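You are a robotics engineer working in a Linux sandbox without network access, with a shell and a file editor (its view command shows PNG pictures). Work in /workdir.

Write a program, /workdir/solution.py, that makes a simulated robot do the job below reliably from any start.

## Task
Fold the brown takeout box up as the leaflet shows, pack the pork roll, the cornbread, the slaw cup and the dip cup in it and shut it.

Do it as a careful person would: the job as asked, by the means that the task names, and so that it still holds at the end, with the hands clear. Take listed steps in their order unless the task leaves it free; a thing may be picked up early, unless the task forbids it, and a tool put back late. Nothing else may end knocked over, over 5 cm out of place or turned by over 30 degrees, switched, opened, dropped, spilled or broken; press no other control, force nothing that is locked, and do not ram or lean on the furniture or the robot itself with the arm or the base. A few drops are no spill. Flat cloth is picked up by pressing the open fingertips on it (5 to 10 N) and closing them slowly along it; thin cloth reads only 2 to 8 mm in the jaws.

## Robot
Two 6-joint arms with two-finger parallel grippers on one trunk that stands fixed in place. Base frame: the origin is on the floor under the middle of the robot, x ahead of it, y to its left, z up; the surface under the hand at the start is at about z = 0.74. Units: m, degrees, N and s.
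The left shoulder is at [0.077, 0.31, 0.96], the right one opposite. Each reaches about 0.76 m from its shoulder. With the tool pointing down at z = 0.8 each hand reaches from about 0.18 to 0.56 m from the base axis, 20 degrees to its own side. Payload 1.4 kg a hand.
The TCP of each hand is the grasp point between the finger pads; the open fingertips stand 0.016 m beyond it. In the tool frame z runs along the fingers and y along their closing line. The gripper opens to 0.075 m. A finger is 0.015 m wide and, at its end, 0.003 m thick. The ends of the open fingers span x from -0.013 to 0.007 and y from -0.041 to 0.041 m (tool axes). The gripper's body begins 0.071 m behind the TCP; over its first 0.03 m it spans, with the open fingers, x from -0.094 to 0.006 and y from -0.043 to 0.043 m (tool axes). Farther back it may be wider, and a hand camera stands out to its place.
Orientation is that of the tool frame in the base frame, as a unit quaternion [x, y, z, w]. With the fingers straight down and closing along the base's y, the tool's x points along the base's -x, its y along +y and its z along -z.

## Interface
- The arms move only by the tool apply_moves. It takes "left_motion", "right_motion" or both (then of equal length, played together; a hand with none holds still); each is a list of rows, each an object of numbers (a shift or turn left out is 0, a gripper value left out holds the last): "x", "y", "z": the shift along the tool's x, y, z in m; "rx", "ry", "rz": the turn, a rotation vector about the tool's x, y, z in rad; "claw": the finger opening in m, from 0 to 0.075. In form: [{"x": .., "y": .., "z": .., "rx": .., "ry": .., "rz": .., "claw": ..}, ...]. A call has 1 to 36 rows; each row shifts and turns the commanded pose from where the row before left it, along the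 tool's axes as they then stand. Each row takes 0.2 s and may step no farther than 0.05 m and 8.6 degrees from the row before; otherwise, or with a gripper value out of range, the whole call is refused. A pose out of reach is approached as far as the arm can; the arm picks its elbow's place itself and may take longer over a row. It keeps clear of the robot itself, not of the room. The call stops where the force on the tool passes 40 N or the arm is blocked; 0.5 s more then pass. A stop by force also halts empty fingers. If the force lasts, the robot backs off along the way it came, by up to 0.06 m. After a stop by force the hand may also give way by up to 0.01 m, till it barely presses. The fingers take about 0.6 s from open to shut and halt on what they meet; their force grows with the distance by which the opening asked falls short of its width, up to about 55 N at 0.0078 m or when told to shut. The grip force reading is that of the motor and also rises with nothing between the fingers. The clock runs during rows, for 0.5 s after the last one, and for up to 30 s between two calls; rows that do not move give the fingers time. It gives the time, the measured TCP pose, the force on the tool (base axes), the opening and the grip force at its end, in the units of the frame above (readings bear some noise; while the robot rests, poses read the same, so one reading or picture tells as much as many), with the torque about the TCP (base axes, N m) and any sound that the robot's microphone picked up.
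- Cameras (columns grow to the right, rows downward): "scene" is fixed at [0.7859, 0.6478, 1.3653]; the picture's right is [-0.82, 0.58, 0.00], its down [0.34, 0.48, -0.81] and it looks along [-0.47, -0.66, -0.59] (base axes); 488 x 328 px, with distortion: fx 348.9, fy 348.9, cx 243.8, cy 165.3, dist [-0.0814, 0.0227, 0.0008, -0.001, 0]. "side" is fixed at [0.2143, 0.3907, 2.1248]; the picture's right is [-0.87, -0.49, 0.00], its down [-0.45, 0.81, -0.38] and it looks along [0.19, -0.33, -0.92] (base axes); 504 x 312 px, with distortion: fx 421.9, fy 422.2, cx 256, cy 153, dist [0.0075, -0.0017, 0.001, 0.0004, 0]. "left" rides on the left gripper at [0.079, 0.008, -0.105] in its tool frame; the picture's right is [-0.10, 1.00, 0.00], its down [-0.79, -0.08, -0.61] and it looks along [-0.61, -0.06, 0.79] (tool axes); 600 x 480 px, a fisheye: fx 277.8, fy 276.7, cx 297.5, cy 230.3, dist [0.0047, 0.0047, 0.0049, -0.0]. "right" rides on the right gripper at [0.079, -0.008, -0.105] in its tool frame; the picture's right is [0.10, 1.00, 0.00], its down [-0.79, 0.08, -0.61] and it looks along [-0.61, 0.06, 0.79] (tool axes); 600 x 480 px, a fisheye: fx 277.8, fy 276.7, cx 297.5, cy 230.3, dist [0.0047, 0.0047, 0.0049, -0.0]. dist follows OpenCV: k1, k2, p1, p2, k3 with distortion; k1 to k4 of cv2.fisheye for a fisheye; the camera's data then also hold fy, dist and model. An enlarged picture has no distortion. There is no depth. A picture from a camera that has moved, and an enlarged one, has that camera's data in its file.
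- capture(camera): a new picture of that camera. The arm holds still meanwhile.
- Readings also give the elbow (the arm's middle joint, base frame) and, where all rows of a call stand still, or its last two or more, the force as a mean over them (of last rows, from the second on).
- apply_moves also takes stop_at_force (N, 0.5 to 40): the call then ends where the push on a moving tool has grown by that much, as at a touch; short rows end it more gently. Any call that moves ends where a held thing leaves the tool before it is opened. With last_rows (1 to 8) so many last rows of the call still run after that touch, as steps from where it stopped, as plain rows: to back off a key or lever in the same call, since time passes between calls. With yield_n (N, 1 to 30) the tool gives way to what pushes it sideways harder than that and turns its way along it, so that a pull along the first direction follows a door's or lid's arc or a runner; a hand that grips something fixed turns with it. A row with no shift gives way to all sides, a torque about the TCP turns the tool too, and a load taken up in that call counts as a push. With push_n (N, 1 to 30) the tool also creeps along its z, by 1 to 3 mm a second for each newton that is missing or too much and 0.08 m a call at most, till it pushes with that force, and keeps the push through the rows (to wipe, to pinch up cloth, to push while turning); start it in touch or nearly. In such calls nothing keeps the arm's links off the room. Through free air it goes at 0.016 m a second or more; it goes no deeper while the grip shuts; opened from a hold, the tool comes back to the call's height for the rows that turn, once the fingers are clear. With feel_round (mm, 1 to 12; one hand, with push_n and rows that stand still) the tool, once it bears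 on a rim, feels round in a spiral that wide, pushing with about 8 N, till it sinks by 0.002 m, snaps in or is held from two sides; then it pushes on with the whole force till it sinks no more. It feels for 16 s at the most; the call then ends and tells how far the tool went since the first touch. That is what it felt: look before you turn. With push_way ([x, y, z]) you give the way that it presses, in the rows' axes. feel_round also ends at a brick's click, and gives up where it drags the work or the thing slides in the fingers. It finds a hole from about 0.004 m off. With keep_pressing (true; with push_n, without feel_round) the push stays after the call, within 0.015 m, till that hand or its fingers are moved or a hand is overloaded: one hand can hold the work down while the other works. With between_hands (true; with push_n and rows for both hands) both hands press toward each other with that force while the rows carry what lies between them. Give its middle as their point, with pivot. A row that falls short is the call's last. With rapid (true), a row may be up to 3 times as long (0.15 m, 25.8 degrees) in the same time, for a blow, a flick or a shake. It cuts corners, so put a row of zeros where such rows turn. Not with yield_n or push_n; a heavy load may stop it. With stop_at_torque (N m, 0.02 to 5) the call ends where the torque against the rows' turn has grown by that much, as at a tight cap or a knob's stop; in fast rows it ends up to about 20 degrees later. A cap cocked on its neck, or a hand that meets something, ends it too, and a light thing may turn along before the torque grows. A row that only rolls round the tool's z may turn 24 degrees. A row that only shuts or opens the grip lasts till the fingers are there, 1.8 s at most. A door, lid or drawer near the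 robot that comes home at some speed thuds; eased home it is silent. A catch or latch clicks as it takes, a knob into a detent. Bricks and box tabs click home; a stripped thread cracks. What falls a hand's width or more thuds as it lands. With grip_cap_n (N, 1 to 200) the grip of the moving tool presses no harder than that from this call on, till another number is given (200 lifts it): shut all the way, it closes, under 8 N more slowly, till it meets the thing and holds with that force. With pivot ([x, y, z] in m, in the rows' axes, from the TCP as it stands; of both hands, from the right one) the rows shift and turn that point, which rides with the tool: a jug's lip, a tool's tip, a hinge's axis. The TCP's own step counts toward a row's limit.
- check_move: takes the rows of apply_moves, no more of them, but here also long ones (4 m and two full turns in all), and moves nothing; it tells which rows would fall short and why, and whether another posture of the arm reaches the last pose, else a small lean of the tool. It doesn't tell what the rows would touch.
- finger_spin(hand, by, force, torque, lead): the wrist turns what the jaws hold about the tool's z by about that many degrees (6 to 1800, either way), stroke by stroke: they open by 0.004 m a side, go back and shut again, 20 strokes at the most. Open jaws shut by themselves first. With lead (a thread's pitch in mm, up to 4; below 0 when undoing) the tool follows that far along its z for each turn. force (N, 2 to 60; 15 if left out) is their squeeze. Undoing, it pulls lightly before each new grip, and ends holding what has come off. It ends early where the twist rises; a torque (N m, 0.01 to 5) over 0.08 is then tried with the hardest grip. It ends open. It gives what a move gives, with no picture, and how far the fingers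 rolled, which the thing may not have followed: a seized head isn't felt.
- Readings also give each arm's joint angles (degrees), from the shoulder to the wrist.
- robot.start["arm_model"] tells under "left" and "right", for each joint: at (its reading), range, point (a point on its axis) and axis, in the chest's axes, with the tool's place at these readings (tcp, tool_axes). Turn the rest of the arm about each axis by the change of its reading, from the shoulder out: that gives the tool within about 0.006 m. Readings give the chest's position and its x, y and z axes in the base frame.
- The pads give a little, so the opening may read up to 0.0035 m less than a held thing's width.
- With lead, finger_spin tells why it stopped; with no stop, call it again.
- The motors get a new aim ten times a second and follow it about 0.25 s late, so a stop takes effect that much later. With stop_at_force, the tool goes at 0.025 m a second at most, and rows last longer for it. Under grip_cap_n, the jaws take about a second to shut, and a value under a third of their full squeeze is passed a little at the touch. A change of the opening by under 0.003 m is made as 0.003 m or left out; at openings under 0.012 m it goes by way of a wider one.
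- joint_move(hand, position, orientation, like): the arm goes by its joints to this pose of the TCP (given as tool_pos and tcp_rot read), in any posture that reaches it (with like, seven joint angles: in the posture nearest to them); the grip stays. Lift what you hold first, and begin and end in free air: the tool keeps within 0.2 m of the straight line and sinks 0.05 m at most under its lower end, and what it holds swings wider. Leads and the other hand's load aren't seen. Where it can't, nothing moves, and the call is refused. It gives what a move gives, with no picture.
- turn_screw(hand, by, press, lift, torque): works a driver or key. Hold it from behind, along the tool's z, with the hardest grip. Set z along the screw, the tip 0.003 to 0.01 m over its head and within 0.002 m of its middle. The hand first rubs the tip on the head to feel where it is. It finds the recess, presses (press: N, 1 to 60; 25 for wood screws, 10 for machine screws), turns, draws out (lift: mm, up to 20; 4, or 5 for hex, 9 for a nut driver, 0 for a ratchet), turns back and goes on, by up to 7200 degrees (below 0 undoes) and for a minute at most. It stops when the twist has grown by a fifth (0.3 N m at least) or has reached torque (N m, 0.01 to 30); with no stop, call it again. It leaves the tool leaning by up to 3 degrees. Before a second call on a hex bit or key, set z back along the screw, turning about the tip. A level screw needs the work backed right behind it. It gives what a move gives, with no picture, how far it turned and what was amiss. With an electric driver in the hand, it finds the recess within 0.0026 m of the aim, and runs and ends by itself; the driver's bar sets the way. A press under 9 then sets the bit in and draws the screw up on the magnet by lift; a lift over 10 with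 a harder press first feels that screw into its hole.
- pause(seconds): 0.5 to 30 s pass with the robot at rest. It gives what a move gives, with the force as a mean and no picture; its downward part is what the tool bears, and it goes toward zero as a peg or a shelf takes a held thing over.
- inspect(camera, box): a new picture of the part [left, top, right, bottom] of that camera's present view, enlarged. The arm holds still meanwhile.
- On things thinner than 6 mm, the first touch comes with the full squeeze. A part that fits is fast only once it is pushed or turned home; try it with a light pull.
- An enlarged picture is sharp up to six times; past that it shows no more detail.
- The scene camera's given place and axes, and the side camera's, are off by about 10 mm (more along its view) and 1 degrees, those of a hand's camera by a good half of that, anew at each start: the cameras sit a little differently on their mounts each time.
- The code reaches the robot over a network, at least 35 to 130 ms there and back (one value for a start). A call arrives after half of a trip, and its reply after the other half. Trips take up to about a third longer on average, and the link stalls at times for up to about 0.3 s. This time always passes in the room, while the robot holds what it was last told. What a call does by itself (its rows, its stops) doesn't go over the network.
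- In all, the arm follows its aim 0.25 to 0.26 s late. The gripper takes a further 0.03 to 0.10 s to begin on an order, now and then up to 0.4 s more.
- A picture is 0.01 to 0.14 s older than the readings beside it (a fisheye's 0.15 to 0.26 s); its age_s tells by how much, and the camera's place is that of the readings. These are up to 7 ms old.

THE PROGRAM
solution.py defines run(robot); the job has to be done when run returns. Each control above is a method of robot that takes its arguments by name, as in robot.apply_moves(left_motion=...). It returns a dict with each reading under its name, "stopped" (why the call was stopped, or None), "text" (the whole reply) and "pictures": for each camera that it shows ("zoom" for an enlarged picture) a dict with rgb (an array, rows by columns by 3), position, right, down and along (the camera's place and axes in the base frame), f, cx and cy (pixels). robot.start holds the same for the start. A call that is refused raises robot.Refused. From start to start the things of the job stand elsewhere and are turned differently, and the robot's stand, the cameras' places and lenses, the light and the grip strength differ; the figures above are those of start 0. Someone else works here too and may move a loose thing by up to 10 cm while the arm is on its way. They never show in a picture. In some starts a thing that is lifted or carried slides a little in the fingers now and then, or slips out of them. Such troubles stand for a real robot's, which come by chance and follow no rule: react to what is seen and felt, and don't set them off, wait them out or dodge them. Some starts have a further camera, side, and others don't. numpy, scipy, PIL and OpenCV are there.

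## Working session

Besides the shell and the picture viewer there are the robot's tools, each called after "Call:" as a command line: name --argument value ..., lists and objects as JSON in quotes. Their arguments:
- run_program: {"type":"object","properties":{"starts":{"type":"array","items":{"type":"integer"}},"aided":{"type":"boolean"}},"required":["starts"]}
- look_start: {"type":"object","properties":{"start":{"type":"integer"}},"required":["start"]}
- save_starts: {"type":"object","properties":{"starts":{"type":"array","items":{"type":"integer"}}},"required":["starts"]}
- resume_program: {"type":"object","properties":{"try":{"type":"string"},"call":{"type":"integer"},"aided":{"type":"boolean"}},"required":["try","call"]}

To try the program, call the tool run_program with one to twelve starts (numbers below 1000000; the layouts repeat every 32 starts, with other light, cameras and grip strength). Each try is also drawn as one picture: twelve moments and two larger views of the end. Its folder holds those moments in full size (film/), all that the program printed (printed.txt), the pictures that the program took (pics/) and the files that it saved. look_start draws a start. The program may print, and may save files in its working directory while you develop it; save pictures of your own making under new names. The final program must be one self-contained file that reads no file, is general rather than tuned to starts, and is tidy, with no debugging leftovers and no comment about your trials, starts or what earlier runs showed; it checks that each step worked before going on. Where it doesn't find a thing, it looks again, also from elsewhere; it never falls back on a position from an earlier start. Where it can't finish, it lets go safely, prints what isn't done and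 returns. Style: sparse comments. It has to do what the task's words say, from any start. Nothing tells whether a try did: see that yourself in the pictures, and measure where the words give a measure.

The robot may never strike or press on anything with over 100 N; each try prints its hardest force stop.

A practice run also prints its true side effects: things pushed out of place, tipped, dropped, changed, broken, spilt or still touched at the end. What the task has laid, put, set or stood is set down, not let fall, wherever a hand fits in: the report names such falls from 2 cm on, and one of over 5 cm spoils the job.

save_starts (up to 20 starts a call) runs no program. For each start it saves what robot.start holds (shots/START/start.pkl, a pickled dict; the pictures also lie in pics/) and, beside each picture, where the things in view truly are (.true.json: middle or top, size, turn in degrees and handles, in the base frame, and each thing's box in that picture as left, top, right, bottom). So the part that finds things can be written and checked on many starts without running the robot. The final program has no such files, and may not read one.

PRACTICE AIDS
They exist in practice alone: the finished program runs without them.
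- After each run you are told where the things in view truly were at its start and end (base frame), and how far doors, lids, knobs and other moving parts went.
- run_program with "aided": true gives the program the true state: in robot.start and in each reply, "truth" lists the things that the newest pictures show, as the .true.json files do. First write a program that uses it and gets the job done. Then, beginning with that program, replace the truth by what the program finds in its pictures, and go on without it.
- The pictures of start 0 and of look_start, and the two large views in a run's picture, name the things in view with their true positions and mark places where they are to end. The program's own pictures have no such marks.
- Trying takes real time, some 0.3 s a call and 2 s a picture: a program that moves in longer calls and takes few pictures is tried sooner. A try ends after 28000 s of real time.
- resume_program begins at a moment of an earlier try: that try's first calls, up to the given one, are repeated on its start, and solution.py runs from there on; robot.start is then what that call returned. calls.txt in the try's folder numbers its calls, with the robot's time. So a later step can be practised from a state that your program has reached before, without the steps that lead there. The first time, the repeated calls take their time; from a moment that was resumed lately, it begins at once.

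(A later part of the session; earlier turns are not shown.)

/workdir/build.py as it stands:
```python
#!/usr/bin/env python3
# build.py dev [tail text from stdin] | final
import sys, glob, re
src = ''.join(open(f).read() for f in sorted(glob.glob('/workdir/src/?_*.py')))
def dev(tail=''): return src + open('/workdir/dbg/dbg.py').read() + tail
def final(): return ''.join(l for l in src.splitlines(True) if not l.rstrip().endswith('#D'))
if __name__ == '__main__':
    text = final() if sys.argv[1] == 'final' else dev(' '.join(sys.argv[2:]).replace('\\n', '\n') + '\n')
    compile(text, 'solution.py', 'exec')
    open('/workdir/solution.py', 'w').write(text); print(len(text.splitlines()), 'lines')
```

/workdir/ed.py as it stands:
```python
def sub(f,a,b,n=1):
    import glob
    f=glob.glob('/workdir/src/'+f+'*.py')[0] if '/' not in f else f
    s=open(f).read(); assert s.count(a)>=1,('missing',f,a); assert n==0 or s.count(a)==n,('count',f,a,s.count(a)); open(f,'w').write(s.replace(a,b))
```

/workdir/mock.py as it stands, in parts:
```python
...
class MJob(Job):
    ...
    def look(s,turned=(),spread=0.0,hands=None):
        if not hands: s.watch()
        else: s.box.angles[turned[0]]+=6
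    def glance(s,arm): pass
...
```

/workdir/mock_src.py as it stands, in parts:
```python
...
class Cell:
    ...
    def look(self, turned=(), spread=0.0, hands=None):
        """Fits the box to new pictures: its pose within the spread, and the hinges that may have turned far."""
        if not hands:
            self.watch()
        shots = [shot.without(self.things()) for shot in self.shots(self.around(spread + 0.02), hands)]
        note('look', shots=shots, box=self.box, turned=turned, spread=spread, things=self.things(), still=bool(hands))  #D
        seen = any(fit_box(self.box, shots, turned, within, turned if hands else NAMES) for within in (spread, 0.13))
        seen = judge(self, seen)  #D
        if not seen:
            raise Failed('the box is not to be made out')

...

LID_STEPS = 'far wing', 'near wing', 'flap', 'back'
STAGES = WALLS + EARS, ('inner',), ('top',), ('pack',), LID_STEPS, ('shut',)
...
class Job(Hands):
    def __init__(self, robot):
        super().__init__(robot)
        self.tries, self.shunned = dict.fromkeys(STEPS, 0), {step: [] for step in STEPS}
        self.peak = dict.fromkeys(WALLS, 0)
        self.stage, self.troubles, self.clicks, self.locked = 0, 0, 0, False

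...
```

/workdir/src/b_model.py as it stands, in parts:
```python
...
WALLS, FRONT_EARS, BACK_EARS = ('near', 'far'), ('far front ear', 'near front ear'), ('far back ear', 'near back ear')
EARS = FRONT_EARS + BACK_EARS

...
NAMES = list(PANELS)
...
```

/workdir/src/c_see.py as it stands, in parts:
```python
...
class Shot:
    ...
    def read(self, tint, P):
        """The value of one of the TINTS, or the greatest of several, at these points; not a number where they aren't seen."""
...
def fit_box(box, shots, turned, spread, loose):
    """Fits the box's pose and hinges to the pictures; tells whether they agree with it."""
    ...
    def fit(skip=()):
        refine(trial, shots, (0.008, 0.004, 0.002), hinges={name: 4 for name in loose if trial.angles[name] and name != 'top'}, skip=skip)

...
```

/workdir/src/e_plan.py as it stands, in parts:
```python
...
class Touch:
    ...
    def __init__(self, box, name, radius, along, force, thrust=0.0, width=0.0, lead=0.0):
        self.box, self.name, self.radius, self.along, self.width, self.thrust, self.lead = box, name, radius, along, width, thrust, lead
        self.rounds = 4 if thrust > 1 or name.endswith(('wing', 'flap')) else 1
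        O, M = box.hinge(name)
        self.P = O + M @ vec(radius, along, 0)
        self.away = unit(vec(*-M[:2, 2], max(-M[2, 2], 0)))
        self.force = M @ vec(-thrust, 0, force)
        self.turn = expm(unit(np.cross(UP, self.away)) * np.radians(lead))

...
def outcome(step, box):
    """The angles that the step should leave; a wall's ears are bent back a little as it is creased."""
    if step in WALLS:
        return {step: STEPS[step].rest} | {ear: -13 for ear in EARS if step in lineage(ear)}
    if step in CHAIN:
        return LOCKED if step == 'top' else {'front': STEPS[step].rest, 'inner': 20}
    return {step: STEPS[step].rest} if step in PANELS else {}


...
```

```bash
cd /workdir && PYTHONPATH=. python3 - <<'E'
from ed import sub
sub('h',"self.peak = dict.fromkeys(WALLS, 0)","self.peak = dict.fromkeys(WALLS + EARS, 0)")
sub('h',"        if step in WALLS:\n            self.peak","        if step in self.peak:\n            self.peak")
sub('f',"seen = any(fit_box(self.box, shots, turned, within, turned if hands else NAMES) for within in (spread, 0.13))","seen = any(fit_box(self.box, shots, turned, within, () if hands else WALLS + ('front', 'inner', 'back', 'lid') + TUCKS) for within in (spread, 0.13))")
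sub('c',"for name in loose if trial.angles[name] and name != 'top'}","for name in (*loose, *turned) if trial.angles[name]}")
sub('b',"EARS = FRONT_EARS + BACK_EARS","EARS, TUCKS = FRONT_EARS + BACK_EARS, ('far wing', 'near wing', 'flap')")
sub('h',"LID_STEPS = 'far wing', 'near wing', 'flap', 'back'","LID_STEPS = TUCKS + ('back',)")
sub('e',"name.endswith(('wing', 'flap'))","name in TUCKS")
sub('g',"< 87.5]","< 88.5]")
s=open('mock.py').read()
s=s.replace("else: s.box.angles[turned[0]]+=6","else: s.box.angles[turned[0]]+=4")
open('mock.py','w').write(s)
E
(python3 mock.py 7 17 & python3 mock.py 10 1; wait); grep -vE "^ [0-9]+ |pin|left|sunk|wall |down|leg|shut " /tmp/mock/7/log.txt | cut -c1-150 | sed -n 1,70p
```

```text
Trouble at the step "near back ear": there is no room for the pork roll
Trouble at the step "near back ear": there is no room for the pork roll
Trouble at the step "near back ear": there is no room for the pork roll
Trouble at the step "near back ear": there is no room for the pork roll
Trouble at the step "near back ear": there is no room for the pork roll
Trouble at the step "near back ear": there is no room for the pork roll
Trouble at the step "near back ear": there is no room for the pork roll
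Trouble at the step "near back ear": there is no room for the pork roll
Trouble at the step "near back ear": there is no room for the pork roll
Trouble at the step "near back ear": there is no room for the pork roll
Trouble at the step "near back ear": there is no room for the pork roll
Trouble at the step "near back ear": there is no room for the pork roll
Trouble at the step "near back ear": there is no room for the pork roll
Trouble at the step "near back ear": there is no room for the pork roll
Trouble at the step "near back ear": there is no room for the pork roll
Trouble at the step "near back ear": there is no room for the pork roll
10 FAILED the step "near back ear" does not succeed t 359 calls 228 cpu 131 S:slaw S:dip  D109 near H29 far H0 ffe nfe H0 fbe S:pork !NBE S:pork !NBE S:pork !NBE S:pork !NBE S:pork !NBE S:pork !NBE S:pork !NBE S:pork !NBE S:pork !NBE S:pork !NBE S:pork !NBE S:pork !NBE S:pork !NBE S:pork !NBE S:pork !NBE S:pork !NBE
Trouble at the step "near back ear": there is no room for the pork roll
Trouble at the step "near back ear": there is no room for the pork roll
Trouble at the step "near back ear": there is no room for the pork roll
Trouble at the step "near back ear": there is no room for the pork roll
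Trouble at the step "near back ear": there is no room for the pork roll
Trouble at the step "near back ear": there is no room for the pork roll
Trouble at the step "near back ear": there is no room for the pork roll
Trouble at the step "near back ear": there is no room for the pork roll
Trouble at the step "near back ear": there is no room for the pork roll
Trouble at the step "near back ear": there is no room for the pork roll
Trouble at the step "near back ear": there is no room for the pork roll
Trouble at the step "near back ear": there is no room for the pork roll
Trouble at the step "near back ear": there is no room for the pork roll
Trouble at the step "near back ear": there is no room for the pork roll
Trouble at the step "near back ear": there is no room for the pork roll
Trouble at the step "near back ear": there is no room for the pork roll
7 FAILED the step "near back ear" does not succeed t 364 calls 228 cpu 169 S:slaw D64 near H45 far S:dip  H80 ffe nfe H20 fbe S:pork !NBE S:pork !NBE S:pork !NBE S:pork !NBE S:pork !NBE S:pork !NBE S:pork !NBE S:pork !NBE S:pork !NBE S:pork !NBE S:pork !NBE S:pork !NBE S:pork !NBE S:pork !NBE S:pork !NBE S:pork !NBE
1 ok t 930 calls 580 cpu 118 S:dip  D147 near H56 far S:pork H28 ffe nfe H57 fbe S:slaw H72 nbe S:pork H140 inner H0 H0 top pack H255 fw nw flap H141 back H0 shut
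17 ok t 829 calls 538 cpu 105 near H51 far H40 ffe H60 nfe fbe H63 nbe H28 inner H0 H0 top H141 pack H160 fw H45 nw flap H45 back shut
== near (try 1) call 2 t 7 cpu 1 [332.7 -182. 143.8]
 try near [390. -210. 143.8] cost 10.30 merit 0.81
 seen [0. 0. 0.] 0.0
 haul -inf None 1 [332.7 -182. 143.8] [390. -210. 143.8]
 drag 1.00 right
 nip 0.99 near right top 40 [0. 0. -1.] [0. 1. 0.]
 nip 0.99 near right top 40 [0. 0. -1.] [0. 1. 0.]
 held 
== far (try 1) call 78 t 128 cpu 10 [390. -210. 143.8]
 try far [350. -190. 151.] cost 7.91 merit 0.65
 haul 1.00 right 1 [390. -210. 143.8] [350. -190. 151.]
 nip 0.74 far right top 40 [0. -0.3 -1. ] [0. -1. 0.3]
 nip 0.74 far right top 40 [0. -0.3 -1. ] [0. -1. 0.3]
 held 
== far front ear (try 1) call 141 t 216 cpu 18 [350. -190. 151.]
 try far front ear [350. -190. 151.] cost 7.50 merit 0.38
 try far front ear [370. -110. 151.] cost 7.83 merit 0.38
 try far front ear [350. -150. 159.] cost 7.95 merit 0.38
 try far front ear [370. -90. 135.] cost 8.17 merit 0.38
 try far front ear [350. -110. 119.] cost 8.78 merit 0.55
 try far front ear [350. -150. 143.] cost 8.78 merit 0.55
 try far front ear [330. -230. 159.] cost 9.12 merit 0.55
 try far front ear [350. -190. 151.] cost 9.50 merit 0.55
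 seen [0. 0. 0.] 0.0
 haul 1.00 right 1 [350. -190. 151.] [350. -110. 119.]
 try far front ear [370. -110. 151.] cost 5.69 merit 0.25
 try far front ear [350. -150. 151.] cost 5.85 merit 0.37
 try far front ear [370. -90. 135.] cost 6.02 merit 0.37
 try far front ear [350. -190. 151.] cost 6.58 merit 0.38
 try far front ear [350. -110. 119.] cost 6.96 merit 0.55
 try far front ear [370. -130. 135.] cost 6.99 merit 0.55
 try far front ear [370. -110. 151.] cost 7.69 merit 0.55
 try far front ear [330. -230. 159.] cost 7.80 merit 0.55
 held 
== near front ear (try 1) call 180 t 287 cpu 47 [350. -110. 119.]
 held 
== far back ear (try 1) call 200 t 319 cpu 50 [350. -110. 119.]
 try far back ear [410. -170. 111.] cost 5.01 merit 0.50
 try far back ear [370. -110. 151.] cost 5.16 merit 0.78
 haul 1.00 right 1 [350. -110. 119.] [370. -110. 151.]
 held 
== near back ear (try 1) call 228 t 364 cpu 58 [370. -110. 151.]
 try near back ear [430. -230. 127.] cost 4.40 merit 0.37
 try near back ear [410. -170. 111.] cost 4.50 merit 0.41
 try near back ear [470. -150. 119.] cost 4.61 merit 0.68
PRINT Trouble at the step "near back ear": there is no room for the pork roll
== near back ear (try 1) call 228 t 364 cpu 65 [370. -110. 151.]
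 try near back ear [430. -230. 127.] cost 4.40 merit 0.37
 try near back ear [410. -170. 111.] cost 4.50 merit 0.41
 try near back ear [470. -150. 119.] cost 4.61 merit 0.68
PRINT Trouble at the step "near back ear": there is no room for the pork roll
== near back ear (try 1) call 228 t 364 cpu 72 [370. -110. 151.]
 try near back ear [430. -230. 127.] cost 4.40 merit 0.37
 try near back ear [410. -170. 111.] cost 4.50 merit 0.41
 try near back ear [470. -150. 119.] cost 4.61 merit 0.68
PRINT Trouble at the step "near back ear": there is no room for the pork roll
== near back ear (try 1) call 228 t 364 cpu 79 [370. -110. 151.]
 try near back ear [430. -230. 127.] cost 4.40 merit 0.37
 try near back ear [410. -170. 111.] cost 4.50 merit 0.41
 try near back ear [470. -150. 119.] cost 4.61 merit 0.68
PRINT Trouble at the step "near back ear": there is no room for the pork roll
== near back ear (try 1) call 228 t 364 cpu 86 [370. -110. 151.]
 try near back ear [430. -230. 127.] cost 4.40 merit 0.37
 try near back ear [410. -170. 111.] cost 4.50 merit 0.41
 try near back ear [470. -150. 119.] cost 4.61 merit 0.68
PRINT Trouble at the step "near back ear": there is no room for the pork roll
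== near back ear (try 1) call 228 t 364 cpu 93 [370. -110. 151.]
 try near back ear [430. -230. 127.] cost 4.40 merit 0.37
 try near back ear [410. -170. 111.] cost 4.50 merit 0.41
 try near back ear [470. -150. 119.] cost 4.61 merit 0.68
```

```bash
cd /workdir && ls && wc -l src/* && ls runs | tail -20
```

```text
blank.png
build.py
dbg
dev
ed.py
f26.err
f4.err
fmap.py
fmap26.txt
fmap4.txt
found.pkl
geo.py
last.sh
lay.py
lay2.py
layouts.pkl
lg.sh
lint.py
lock
log.txt
m.png
m2.png
mk.sh
mock.py
mock1.txt
mock_src.py
mont.py
nip3.py
nipstat.py
nt.py
obs.pkl
old
ov.py
pics
res.sh
runs
shots
smap.py
solution.py
src
src_091
src_092
src_bak1
src_bak2
start0
t.py
t1.py
t2.py
t3.py
t4.py
t5.py
t_dip.py
t_fit.py
t_food.py
t_front.py
t_look.py
t_ov.py
t_scan.py
t_tint.py
t_vis.py
tools
tp.py
tv.py
x_nip.txt
x_nip2.txt
x_nip3.txt
x_nip4.txt
x_roll.txt
   163 src/a_core.py
   355 src/b_model.py
   355 src/c_see.py
   229 src/d_arm.py
   732 src/e_plan.py
   199 src/f_cell.py
   417 src/g_hands.py
   217 src/h_job.py
  2667 total
089_start3
089_start30
089_start5
089_start7
089_start9
090_start7
091_start19
091_start21
091_start7
091_start9
092_start1
092_start13
092_start17
092_start19
092_start2
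092_start3
092_start5
092_start9
093_start17
094_start17
```

```bash
cd /workdir && cat src/h_job.py
```

```text
LID_STEPS = TUCKS + ('back',)
STAGES = WALLS + EARS, ('inner',), ('top',), ('pack',), LID_STEPS, ('shut',)
GOOD, TRIES, TROUBLES = 0.55, 6, 16


def alike(a, b):
    return (norm(a[..., :2] - b[:2]) < 0.035) & (np.abs(wrap(a[..., 2] - b[2])) < 10)


class Job(Hands):
    def __init__(self, robot):
        super().__init__(robot)
        self.tries, self.shunned = dict.fromkeys(STEPS, 0), {step: [] for step in STEPS}
        self.peak = dict.fromkeys(WALLS + EARS, 0)
        self.stage, self.troubles, self.clicks, self.locked = 0, 0, 0, False

    def done(self, step):
        angles = self.box.angles
        if step == 'pack':
            return not self.foods
        if step == 'shut':
            return angles['back'] > 80 and angles['back'] + angles['lid'] > 172
        if step == 'top':
            return self.locked and (self.clicks >= 2 or self.tries[step] >= 3)
        if step in self.peak:
            self.peak[step] = max(self.peak[step], angles[step]) * (angles[step] > 65)
        return self.peak.get(step, angles[HINGE.get(step, step)]) >= STEPS[step].enough - 1.5 * max(0, self.tries[step] - 1)

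    def left(self):
        now = [step for stage in STAGES[self.stage:self.stage + 1] for step in stage if not self.done(step)]
        return now + [step for stage in STAGES[self.stage + 1:] for step in stage]

    def merit(self, step, box, but=()):
        """How well the hands could do the step with the box there."""
        if step == 'pack':
            return 1.5 - site(step, box, box.pose[None], self.leaflet, self.table, [])[0][0]
        if step == 'shut':
            return plan_shut(self.arms, box, self.things(but, box)).merit
        nipping = 1
        if flat(box, step):
            nipping, box = plan_bite(self.arms, box, step, self.things(but, box)).merit + 0.15, box.bent({step: STEPS[step].nip + 4})
        return nipping if nipping < 0.3 else min(nipping, max([plan.merit for plan in self.pair_plans(box, step, but)[0]], default=-1))

    def in_the_way(self, slabs, room=ROOMY):
        return [name for name, food in self.foods.items() if slab_gap(*food.balls(), slabs) < room]

    def sweeps_over(self, step, box, goal):
        return claim(step, goal) + [slab for share in (0.2, 0.4, 0.6, 0.8) for slab in between(box, goal, share).shape() if norm(goal.c - box.c) > 0.01]

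    def suits(self, step, least):
        """Whether the step can be done with the box where it is."""
        gap = site(step, self.box, self.box.pose[None], self.leaflet, self.table, [])[1][0]
        shunned = any(alike(self.box.pose, pose) for pose in self.shunned[step])
        return gap > 0 and not shunned and not self.in_the_way(claim(step, self.box), 0.012) and self.merit(step, self.box) > least

    def choose(self, steps):
        """Where the box should stand for the first step, and all the room that it will need till it is packed."""
        step, best = steps[0], (-np.inf, 0)
        poses, boxes, costs = itinerary(steps, self.box, self.leaflet, self.table, list(self.foods.values()))
        cost = costs[0] + 3 * np.any([alike(poses, pose) for pose in self.shunned[step]], 0)
        for _ in range(8):
            k = np.argmin(cost)
            goal = self.box.moved(poses[k])
            best = max(best, (self.merit(step, goal, self.in_the_way(self.sweeps_over(step, self.box, goal))), k))
            log('  try', step, poses[k] * [1000, 1000, 1], 'cost %.2f merit %.2f' % (cost[k], best[0]))  #D
            if best[0] > GOOD + 0.05:
                break
            cost[alike(poses, poses[k])] += 2
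        if best[0] < 0.25:
            raise Failed(f'there is no place for the step "{step}"')
        k, last, claimed = best[1], self.box, []
        for step, box, cost in list(zip(steps, boxes, costs))[:steps.index('pack') + 1 if 'pack' in steps else 0]:
            k = np.argmin(cost) if claimed and cost[k] > cost.min() + MOVE else k
            claimed.append(self.sweeps_over(step, box.moved(last.pose), box.moved(poses[k])))
            last = box.moved(poses[k])
        return self.box.moved(poses[best[1]]), claimed

    def shelve(self, name, claimed):
        """Moves a food to a free place within easy reach: if possible, one that the box won't need later either."""
        for count in range(len(claimed), 0, -1):
            goals = shelves(self.foods[name], self.box.shape() + sum(claimed[:count], []), self.things([name]), self.table)
            if goals and plan_carry(self.arms, self.foods[name], goals, self.box, self.things([name])).arm:
                self.carry(name, goals)
                return
        raise Failed(f'there is no room for the {name}')

    def move_box(self, goal):
        """Takes the box to the goal, or as far toward it as one hand can."""
        things = self.things(self.packed)
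        for least, share in ((0.45, 1), (0.45, 0.6), (0.3, 1), (0.3, 0.6), (0.2, 0.35)):
            stop = between(self.box, goal, share)
            merit, arm, how = plan_haul(self.arms, [between(self.box, stop, k / 4) for k in range(5)], handles(self.box), things)
            log(' haul %.2f' % merit, arm and arm.name, share, self.box.pose * [1000, 1000, 1], goal.pose * [1000, 1000, 1])  #D
            if merit > least:
                self.haul(how)
                return self.look(spread=0.03)
            if not self.locked and norm(stop.c - self.box.c) > 0.01:
                stop.set(*stop.c[:2], self.box.yaw)
                merit, arm, how = plan_drag(self.arms, self.box, stop, self.table, things)
                log(' drag %.2f' % merit, arm and arm.name)  #D
                if merit > least:
                    self.drag(arm, *how, stop)
                    return self.look(spread=0.04)
        raise Failed('the hands can\'t move the box')

    def arrange(self, step):
        """Clears foods away and moves the box till the step can be done."""
        for least in (GOOD, GOOD, 0.45, 0.45, 0.35, 0.3, 0.25):
            if self.suits(step, least):
                return
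            goal, claimed = self.choose(self.left())
            for name in self.in_the_way(claimed[0]) if claimed else ():
                self.shelve(name, claimed)
            if norm(goal.c - self.box.c) < 0.006 and abs(wrap(goal.yaw - self.box.yaw)) < 2:
                return
            self.move_box(goal)

    def places(self, name):
        """Where the food goes in the box: the pork roll along the back, the rest in a row before it."""
        taken = {other: x for other, (x, *_) in self.packed.items()}
        if name == 'pork roll':
            spots = [(0, 0.053)]
        elif name == 'dip cup':
            spots = [((taken['cornbread'] + taken['slaw cup']) / 2, -0.034)]
        else:
            spots = [(x, -0.034) for x in (-0.057, 0.057) if x * taken.get('cornbread', 0) <= 0]
        return [Food(name, *self.box.w(x, y, 0)[:2], self.box.yaw, TABLE + CARD) for x, y in spots]

    def pack(self):
        for name in [name for name in Food.KINDS if name in self.foods]:
            if plan_carry(self.arms, self.foods[name], self.places(name), self.box, self.things([name])).merit < 0.3:
                self.shelve(name, [[]])
            arm = self.carry(name, self.places(name))
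            self.find_packed(name, [arm])

    def find_packed(self, name, hands=None):
        """Looks for the food in the box; tells whether it is there."""
        found = self.spot(name, self.shots(self.box.w(PANELS['base'][3]), hands), self.box.c, 0.1, TABLE + CARD)
        if found and (np.abs(self.box.b(found.c)[:2]) < 0.075).all():
            self.packed[name] = *self.box.b(found.c)[:2], found.yaw - self.box.yaw
            del self.foods[name]
            log('   packed', name, vec(*self.packed[name]) * [1000, 1000, 1])  #D
        elif hands:
            raise Failed(f'the {name} is not to be seen in the box')
        return name in self.packed

    def do(self, step):
        if step in PANELS and flat(self.box, step):
            self.lift(step)
        if step == 'top':
            self.clicks += self.lock_front()
            self.locked = self.box.angles['top'] == LOCKED['top']
        else:
            {'pack': self.pack, 'back': self.lift_lid, 'shut': self.shut}.get(step, lambda: self.fold(step))()

    def free_hands(self):
        """Takes the load off both hands and draws them back from whatever they touch."""
        for arm in self.arms:
            arm.bias, arm.burden = np.zeros(6), ZERO
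            arm.take_stock()
        for arm in sorted(self.arms, key=lambda a: -a.pos[2]):
            if arm.pos[2] < TABLE + 0.06 or room(arm, arm.q, self.box, self.things(), (), arm.width) < 0.025:
                try:
                    withdraw(arm, min(WIDE, arm.width + 0.02) if arm.width > 0.0015 else None, 4)
                except Failed:
                    continue

    def recover(self, step):
        """Finds out how the box and the foods stand after some trouble."""
        self.free_hands()
        if step in CHAIN:
            self.see_front(0.04)
        else:
            self.look(lineage(step)[::-1] if step in EARS else {'shut': ['back', 'lid'], 'pack': []}.get(step, [step]), 0.04)
        shots = self.foods and self.shots(np.concatenate([food.c + hor(vec(0, 90, 180, 270)) * 0.1 for food in self.foods.values()]))
        for name, food in list(self.foods.items()):
            found = self.spot(name, shots, food.c, 0.015)
            if found:
                self.foods[name] = found
            elif not (self.locked and self.find_packed(name)):
                self.find_foods([name], food.c, 0.16)

    def attempt(self, step):
        self.focus = vec(0, 0.2 if step in LID_STEPS else 0, 0.02)
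        if self.tries[step] >= TRIES or self.troubles >= TROUBLES:
            raise Failed(f'the step "{step}" does not succeed')
        if self.tries[step] >= 2:
            self.shunned[step].append(self.box.pose)
        try:
            self.arrange(step)
            self.tries[step] += 1
            self.do(step)
        except Failed as reason:
            print(f'Trouble at the step "{step}": {reason}')
            self.troubles += 1
            self.recover(step)

    def work(self):
        while self.stage < len(STAGES):
            step = next((step for step in STAGES[self.stage] if not self.done(step)), None)
            if step:
                checkpoint(self, step)  #D
                self.attempt(step)
            else:
                self.stage += 1


def run(robot):
    job = Job(robot)
    try:
        job.survey()
        job.work()
    except (Failed, robot.Refused) as reason:
        print(f'Stopped: {reason}. Not done: {", ".join(job.left())}.')
        job.free_hands()
```

```bash
cd /workdir && cat src/b_model.py
```

```text
def mirrored(points):
    return [(-x, y) for x, y in points[::-1]]


def both_halves(points):
    return points + mirrored(points)


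def make_panels():
    """Parent, hinge point, way out from the hinge and outline of each panel on the flat blank."""
    ear = [(104.8, 88.3), (152.5, 88.3), (152.5, 128), (142.3, 147.7), (104.8, 147.7)]
    wing = [(97, 150.7), (106, 152.4), (115, 158.7), (124, 169), (133, 182.7), (141.5, 200.4), (141.5, 293), (97, 310)]
    side = [(101.6, -88.8), (154.4, -88.8), (154.4, 88.8), (101.6, 88.8)]
    table = {
        'base': (None, (0, 0), (0, 1), both_halves([(101.6, -91.5), (101.6, 91.8)])),
        'front': ('base', (0, -91.5), (0, -1), both_halves([(102.6, -144.6), (102.6, -91.5)])),
        'top': ('front', (0, -144.6), (0, -1), both_halves([(99, -151.3), (99, -144.6)])),
        'inner': ('top', (0, -151.3), (0, -1), both_halves([(95.9, -202), (98.7, -151.3)])),
        'back': ('base', (0, 91.8), (0, 1), both_halves([(101.1, 91.8), (101.1, 144.7)])),
        'lid': ('back', (0, 144.7), (0, 1), both_halves([(97.2, 144.7), (97.2, 317.6)])),
        'flap': ('lid', (0, 317.6), (0, 1), both_halves([(91.5, 317.6), (80, 362)])),
    }
    for name, s, turn in (('near', 1, list), ('far', -1, mirrored)):
        table[name] = 'base', (s * 101.6, 0), (s, 0), turn(side)
        table[name + ' back ear'] = name, (s * 128.6, 88.3), (0, 1), turn(ear)
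        table[name + ' front ear'] = name, (s * 128.6, -88.3), (0, -1), turn([(x, -y) for x, y in ear[::-1]])
        table[name + ' wing'] = 'lid', (s * 97, 247), (s, 0), turn(wing)
    return {name: (parent, vec(*hinge, 0) / 1000, vec(*out, 0), np.c_[outline, np.zeros(len(outline))] / 1000)
            for name, (parent, hinge, out, outline) in table.items()}


PANELS = make_panels()
CHAIN = 'front', 'top', 'inner'
WALLS, FRONT_EARS, BACK_EARS = ('near', 'far'), ('far front ear', 'near front ear'), ('far back ear', 'near back ear')
EARS, TUCKS = FRONT_EARS + BACK_EARS, ('far wing', 'near wing', 'flap')


def rim_of(outline, gap):
    """Points along a convex outline that runs anticlockwise, and the ways out from them."""
    points, ways = [], []
    for a, b in zip(outline, np.roll(outline, -1, 0)):
        count = int(round(norm(b - a) / gap))
        points += [a + (b - a) * (k + 0.5) / count for k in range(count)]
        ways += [np.cross(unit(b - a), UP)] * count
    return np.array(points), np.array(ways)


def sides_of(outline):
    """Rows (a, b, c) for which a x + b y + c is the distance outside each side."""
    ways = np.cross(unit(np.roll(outline, -1, 0) - outline), UP)
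    return np.resize(np.c_[ways[:, :2], -(ways * outline).sum(1)], (8, 3))


def lineage(name):
    return [name] + lineage(PANELS[name][0]) if PANELS[name][0] else []


NAMES = list(PANELS)
SIDES = np.array([sides_of(panel[3]) for panel in PANELS.values()])
CARRIES = np.array([[hinge in lineage(name) for hinge in NAMES] for name in NAMES])
RIMS = [rim_of(panel[3], 0.009) for panel in PANELS.values()]
RIM, RIM_OUT = (np.concatenate(part) for part in zip(*RIMS))
OWNER = np.repeat(np.arange(len(NAMES)), [len(rim[0]) for rim in RIMS])
CREASED = (((RIM + RIM_OUT * 0.0015 + UP) @ SIDES.transpose(0, 2, 1)).max(-1) < 0).any(0)


def across(P, eye, along, out):
    """Ways out from edges, square to them and to the lines of sight."""
    N = unit(np.cross(along, P - eye))
    return N * np.sign((N * out).sum(-1))[:, None]


class Placed:
    """Something that stands on the table."""

    floor = TABLE

    def __init__(self, x, y, yaw):
        self.set(x, y, yaw)

    def set(self, x, y, yaw):
        self.c, self.yaw, self.R = vec(x, y, self.floor), yaw, rz(yaw)

    @property
    def pose(self):
        return vec(*self.c[:2], self.yaw)

    def w(self, *p):
        return self.c + np.array(p[0] if len(p) == 1 else p, float) @ self.R.T

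    def b(self, p):
        return (p - self.c) @ self.R


class Box(Placed):
    tint = 'card'

    def __init__(self, x, y, yaw, angles=None):
        super().__init__(x, y, yaw)
        self.angles = dict.fromkeys(PANELS, 0.0) | (angles or {})

    def bent(self, angles):
        return Box(*self.pose, self.angles | angles)

    def moved(self, pose):
        return Box(*pose, self.angles)

    def place(self, name, above=None):
        """Turn and shift that carry the panel from the flat blank to where it is."""
        parent, hinge, out, _ = PANELS[name]
        if parent is None:
            return self.R, self.c + UP * CARD / 2
        R, t = above or self.place(parent)
        turned = R @ expm(vec(out[1], -out[0], 0) * np.radians(self.angles[name]))
        return turned, t + (R - turned) @ hinge

    def places(self):
        found = {}
        for name, panel in PANELS.items():
            found[name] = self.place(name, found.get(panel[0]))
        return [np.array(part) for part in zip(*found.values())]

    def hinge(self, name):
        """Middle of the hinge, and the panel's axes: out from the hinge, along it, off the inner face."""
        R, t = self.place(name)
        _, hinge, out, _ = PANELS[name]
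        return t + R @ hinge, R @ np.array([out, (-out[1], out[0], 0), UP]).T

    def slab(self, name, place=None):
        R, t = place or self.place(name)
        outline = PANELS[name][3]
        low, high = outline.min(0), outline.max(0)
        return t + R @ (low + high) / 2, R, (high - low + UP * CARD) / 2

    def slabs(self, skip=()):
        """The panels that stand up from the table."""
        slabs = [self.slab(name, place) for name, place in zip(NAMES, zip(*self.places())) if name not in skip]
        return [s for s in slabs if s[0][2] > TABLE + CARD]

    def shape(self):
        return [self.slab(name, place) for name, place in zip(NAMES, zip(*self.places()))]

    def rim(self):
        R, t = self.places()
        return np.einsum('nij,nj->ni', R[OWNER], RIM) + t[OWNER]

    def edges(self, eye, picked=slice(None)):
        """The panels' outlines as seen from there: points, ways out, and whether card lies before or behind them."""
        R, t = self.places()
        rim, rim_out, owner = RIM[picked], RIM_OUT[picked], OWNER[picked]
        local = np.einsum('pji,pj->pi', R, eye - t)
        sight = local[owner] - rim
        face = np.sign(sight[:, 2]) * -np.sign((sight * rim_out).sum(1))
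        out, up = np.einsum('nij,nj->ni', R[owner], rim_out), R[owner, :, 2]
        P = np.einsum('nij,nj->ni', R[owner], rim) + t[owner] + up * face[:, None] * CARD / 2
        N = across(P, eye, np.cross(up, out), out + up * face[:, None])
        rays = (P + N * 0.003 - eye) @ R
        depth = -local[:, None, 2] / (rays[..., 2] + 1e-12)
        hit = ((local[:, None] + rays * depth[..., None] + UP) @ SIDES.transpose(0, 2, 1)).max(-1) < 0.001
        hit[owner, np.arange(len(owner))] = False
        return P, N, (hit & (depth < 0.992)).any(0), hit.any(0)

    def contour(self, eye):
        P, N, _, backed = self.edges(eye)
        return P[~backed], N[~backed], OWNER[~backed]

    def marks(self, eye, gap):
        """Tints, the points where they should show or not, and the weights of these."""
        P, N, _ = self.contour(eye if self.slabs() else self.c + 100 * UP)
        P, N = (a[::len(a) // (30 if gap > 0.03 else 60) + 1] for a in (P, N))
        N = N * gap * np.resize([0.5, 1.4, 0.9], (len(N), 1))
        return [('card', P - N, 1.2), ('card', P + N, -0.8)]


class Leaflet(Placed):
    FOOT, HALF, HEIGHT, TILT = vec(0, -0.0965, 0.002), 0.21, 0.297, rx(62.5)
    DRAWINGS = (-0.098, 0.052, 0.025), (0.102, 0.045, 0.022), (0.152, 0.143, 0.015), (-0.148, 0.222, 0.01)

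    def sheet(self, u, v):
        return self.w(self.FOOT + np.stack(np.broadcast_arrays(u, v, 0), -1) @ self.TILT.T)

    def slabs(self):
        sheet = self.sheet(0, self.HEIGHT / 2), self.R @ self.TILT, vec(self.HALF + 0.01, self.HEIGHT / 2 + 0.01, 0.012)
        return [sheet, (self.w(0, 0.01, 0.01), self.R, vec(self.HALF, 0.095, 0.01))]

    def marks(self, eye, gap):
        def border(out, top):
            u, v = np.linspace(-0.19, 0.19, 10), np.linspace(0.02, top, 5)
            return np.r_[self.sheet(u, -out), self.sheet(self.HALF + out, v), self.sheet(-self.HALF - out, v)]

        brown = [self.sheet(u + r * cosd(a), v + r * sind(a)) for u, v, r in self.DRAWINGS for a in (45, 135, 225, 315)]
        white = self.sheet(*np.meshgrid((-0.18, -0.02, 0.04, 0.17), (0.03, 0.07))).reshape(-1, 3)
        return [('paper', np.r_[border(-min(gap, 0.015), 0.28), white], 1), ('paper', border(gap, 0.1), -0.7), ('card', np.array(brown), 1.5)]


class Food(Placed):
    KINDS = {'pork roll': ('card', 0.125, 0.052, 0.038), 'cornbread': ('yellow', 0.052, 0.052, 0.034),
             'slaw cup': ('green', 0.056, 0.056, 0.04), 'dip cup': ('red', 0.05, 0.05, 0.032)}

    def __init__(self, name, x, y, yaw, floor=TABLE):
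        self.name, self.floor, self.tint, self.size = name, floor, self.KINDS[name][0], vec(*self.KINDS[name][1:])
        self.round, self.long = 'cup' in name, name == 'pork roll'
        self.wide, self.loose = min(WIDE, self.size[1] + 0.022), self.size[1] + 0.009
        super().__init__(x, y, yaw)

    def slabs(self):
        middle, half = self.c + UP * self.size[2] / 2, self.size / 2
        return [(middle, rz(a), half * [0.98, 0.55, 1]) for a in (0, 60, 120)] if self.round else [(middle, self.R, half)]

    def balls(self):
        spots = self.w(np.outer((-0.037, 0, 0.037) if self.long else (0,), (1, 0, 0)) + UP * 0.02)
        return spots, np.full(len(spots), self.size[1] / 2 + 0.005 * (not self.round))

    def turns(self):
        """Turns after which it looks the same."""
        return np.arange(0, 360, 15 if self.round else 180 if self.long else 90)

    def grips(self):
        """Fingertip places and tool axes in its own frame, for each turn and each kind of grip, and the drawbacks of the kinds."""
        alongs = (0, -0.02, 0.02, -0.04, 0.04) if self.long else (0, -0.006) if self.round else (0, -0.012, -0.022)
        pitch, side, along = combos(np.arange(-30, 56, 6.0), (0, -10, 10, -20, 20), alongs)
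        Rs = rx(side) @ ry(-pitch) @ frame(-UP, vec(-1, 0, 0))
        low = 0.008 + lowest(Rs, self.size[1] + 0.012)
        depth = np.clip(self.size[2] * 0.55 - low, 0.004, 0.01)
        tips = np.c_[along, 0 * along, np.maximum(low, self.size[2] * 0.3)] + Rs[..., 2] * [1, 1, 0] * depth[:, None]
        flaws = np.abs(pitch) / 250 + np.abs(side) / 50 + np.abs(along) * (15 if self.long else 30)
        return tips @ rz(-self.turns()), rz(self.turns())[:, None] @ Rs, flaws

    def corners(self):
        """Corners of its coloured part: the whole of it, or the pork roll's label."""
        x, y, top = self.size * [0.5, 0.5, 1]
        if self.round:
            return np.concatenate([hor(np.arange(0, 360, 15)) * x * r + UP * z for r, z in ((1, top - 0.001), (1, top - 0.003), (0.8, 0))])
        ends = [(0.0255, 0.0105, top)] if self.long else [(x - a, y - b, z) for z in (0.002, top - 0.002) for a, b in ((0.003, 0.0005), (0.0005, 0.003))]
        return np.array([(i * a, j * b, z) for a, b, z in ends for i in (1, -1) for j in (1, -1)])

    def marks(self, eye, gap):
        P = self.w(self.corners())
        Q = (P - eye) @ frame(P.mean(0) - eye, vec(1, 0.3, 0))
        Q = np.float32(Q[:, :2] / Q[:, 2:] * norm(eye - self.c) * 1000)
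        hull = cv2.convexHull(Q, returnPoints=False)[:, 0]
        hull = np.r_[hull, hull[0]]
        done = np.r_[0, np.cumsum(norm(np.diff(Q[hull], axis=0)))]
        A, B = (np.stack([np.interp((np.arange(36) + share) / 36 * done[-1], done, v) for v in P[hull].T], 1) for share in (0.45, 0.55))
        N = across(A, eye, B - A, A - P.mean(0)) * np.resize([0.5, 1.4, 0.9], (36, 1))
        inside, outside = A - N * min(gap, 0.005), A + N * gap
        if self.long:
            foil = self.w([(x, y, self.size[2]) for x in (-0.05, -0.038, 0.038, 0.05) for y in (-0.012, 0, 0.012)])
            return [('card', inside, 1.2), ('card', outside, -0.8), ('paper', foil, 0.8), ('card', foil, -0.8)]
        if self.round:
            return [((self.tint, 'paper'), inside, 0.6), (self.tint, inside, 0.6), (self.tint, outside, -0.8)]
        return [('card', inside, 0.5), ('card', outside, -0.3 * (self.floor == TABLE)), ('yellow', inside, 0.7), ('yellow', outside, -0.7)]


class Table:
    def __init__(self, yaw, reaches):
        self.yaw, self.outs, self.reaches = yaw, hor(yaw + np.arange(0, 360, 90)), reaches

    def bear(self, P):
        """Puts the edges that weren't seen just beyond these points, which are known to lie on the table."""
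        least = (P @ self.outs.T).max(0)
        self.reaches = np.where(self.reaches > least - 0.02, self.reaches, least + 0.03)

    def inside(self, P):
        """How far the points lie within the table's edges."""
        return (self.reaches - P @ self.outs.T).min(-1)


def span(name):
    _, hinge, out, outline = PANELS[name]
    return ((outline - hinge) @ out).max()


def hand_balls(width):
    """Balls that fill the hand, in the tool's axes from the fingertip; the tips come first."""
    balls = []
    for depth, count in ((2, 2), (8, 3), (15, 3), (23, 4), (32, 4), (43, 4), (55, 4), (68, 4)):
        r = max(1.5, np.interp(depth, (0, 28, 68), (2, 6.5, 23.5)) / 2)
        for x in np.linspace(6 - r, -7 - 0.93 * depth + r, count):
            balls += [(x, s * (width * 500 + r), -depth, r) for s in (1, -1)]
    balls += [(x, y, -88, 15) for x in (-8, -32, -56, -82) for y in (-30, 0, 30)]
    balls += [(-45, 0, -125, 32), (-45, 0, -165, 30), (-82, 0, -116, 17), (85, 0, -132, 20)] + [(x, 0, -134, 8) for x in (5, 25, 45)]
    return np.array(balls) / 1000


WRIST_BALLS = np.array([(-70, 0, 78, 33), (-70, 0, 55, 31), (-25, 0, 66, 32), (-3, 0, 10, 47)]) / 1000
FOREARM_BALLS = np.array([(0, 0, -42, 40), (0, 0, -100, 35), (0, 0, -150, 38), (0, 0, -195, 48), (10, 0, -240, 70)]) / 1000


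FINGERS = 56


def body(name, q, width=0.0):
    pts, R = links(name, q)
    swing, slope = rz(q[..., 0]), q[..., 1] + q[..., 2]
    parts = (pts[4], R, hand_balls(width)), (pts[2], swing @ ry(slope + q[..., 3]), WRIST_BALLS), (pts[2], swing @ ry(slope), FOREARM_BALLS)
    centres = [p[..., None, :] + balls[:, :3] @ np.swapaxes(axes, -1, -2) for p, axes, balls in parts]
    return np.concatenate(centres, -2).astype(np.float32), np.concatenate([balls[:, 3] for _, _, balls in parts]).astype(np.float32)


def coarse(centres, radii):
    keep = (radii > 0.0075) | (np.arange(len(radii)) < 2)
    return centres[..., keep, :], radii[keep]


def bulk(centres, radii):
    keep = np.nonzero(radii > 0.0195)[0]
    return centres[..., keep, :], radii[keep]


def slab_gap(centres, radii, slabs):
    flat = centres.reshape(-1, 3).T
    gap = np.ones(flat.shape[1], np.float32)
    for middle, R, half in slabs:
        d = np.abs(np.float32(R.T) @ flat - np.float32(middle @ R)[:, None]) - np.float32(half)[:, None]
        gap = np.minimum(gap, np.sqrt((np.maximum(d, 0) ** 2).sum(0)) + np.minimum(d.max(0), 0))
    return (gap.reshape(centres.shape[:-1]) - radii).min(-1)


def ball_gap(centres, radii, others, other_radii):
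    flat = centres.reshape(-1, 3)
    pairs = (-2 * others) @ flat.T
    pairs += (others ** 2).sum(1)[:, None] + np.float32(1e-6)
    pairs += (flat ** 2).sum(1)
    np.sqrt(np.abs(pairs, out=pairs), out=pairs)
    pairs -= other_radii[:, None]
    return (pairs.min(0).reshape(centres.shape[:-1]) - radii).min(-1)


def jut(R, way, width=0.0):
    """How far the chisel-shaped tips stand out that way from the point between them."""
    d = way @ R
    return np.maximum(0.006 * d[..., 0], -0.007 * d[..., 0]) + (width / 2 + 0.002) * np.abs(d[..., 1])


def lowest(R, width=0.0):
    return jut(R, -UP, width)


TRUNK = [(vec(*middle), np.eye(3), vec(*half)) for middle, half in (
    ((0.03, 0, 0.826), (0.134, 0.435, 0.035)), ((0, 0, 0.9), (0.14, 0.12, 0.06)),
    ((0.06, 0.3, 0.94), (0.055, 0.05, 0.1)), ((0.06, -0.3, 0.94), (0.055, 0.05, 0.1)))]


RAIL = np.array([(x, y, z, 16) for x, z in ((-5, -92), (-12, -110)) for y in (-60, -40, -20, 0, 20, 40, 60)]) / 1000


def screen(name, q, width):
    """Balls that cover all of the arm that a camera may see."""
    centres, radii = body(name, q, width)
    pts, R = links(name, q)
    rail, upper = pts[4][..., None, :] + RAIL[:, :3] @ np.swapaxes(R, -1, -2), np.linspace(pts[0], pts[1], 7, axis=-2)
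    return np.concatenate([centres, rail, upper], -2), np.concatenate([radii, RAIL[:, 3], np.full(7, 0.05)])
```

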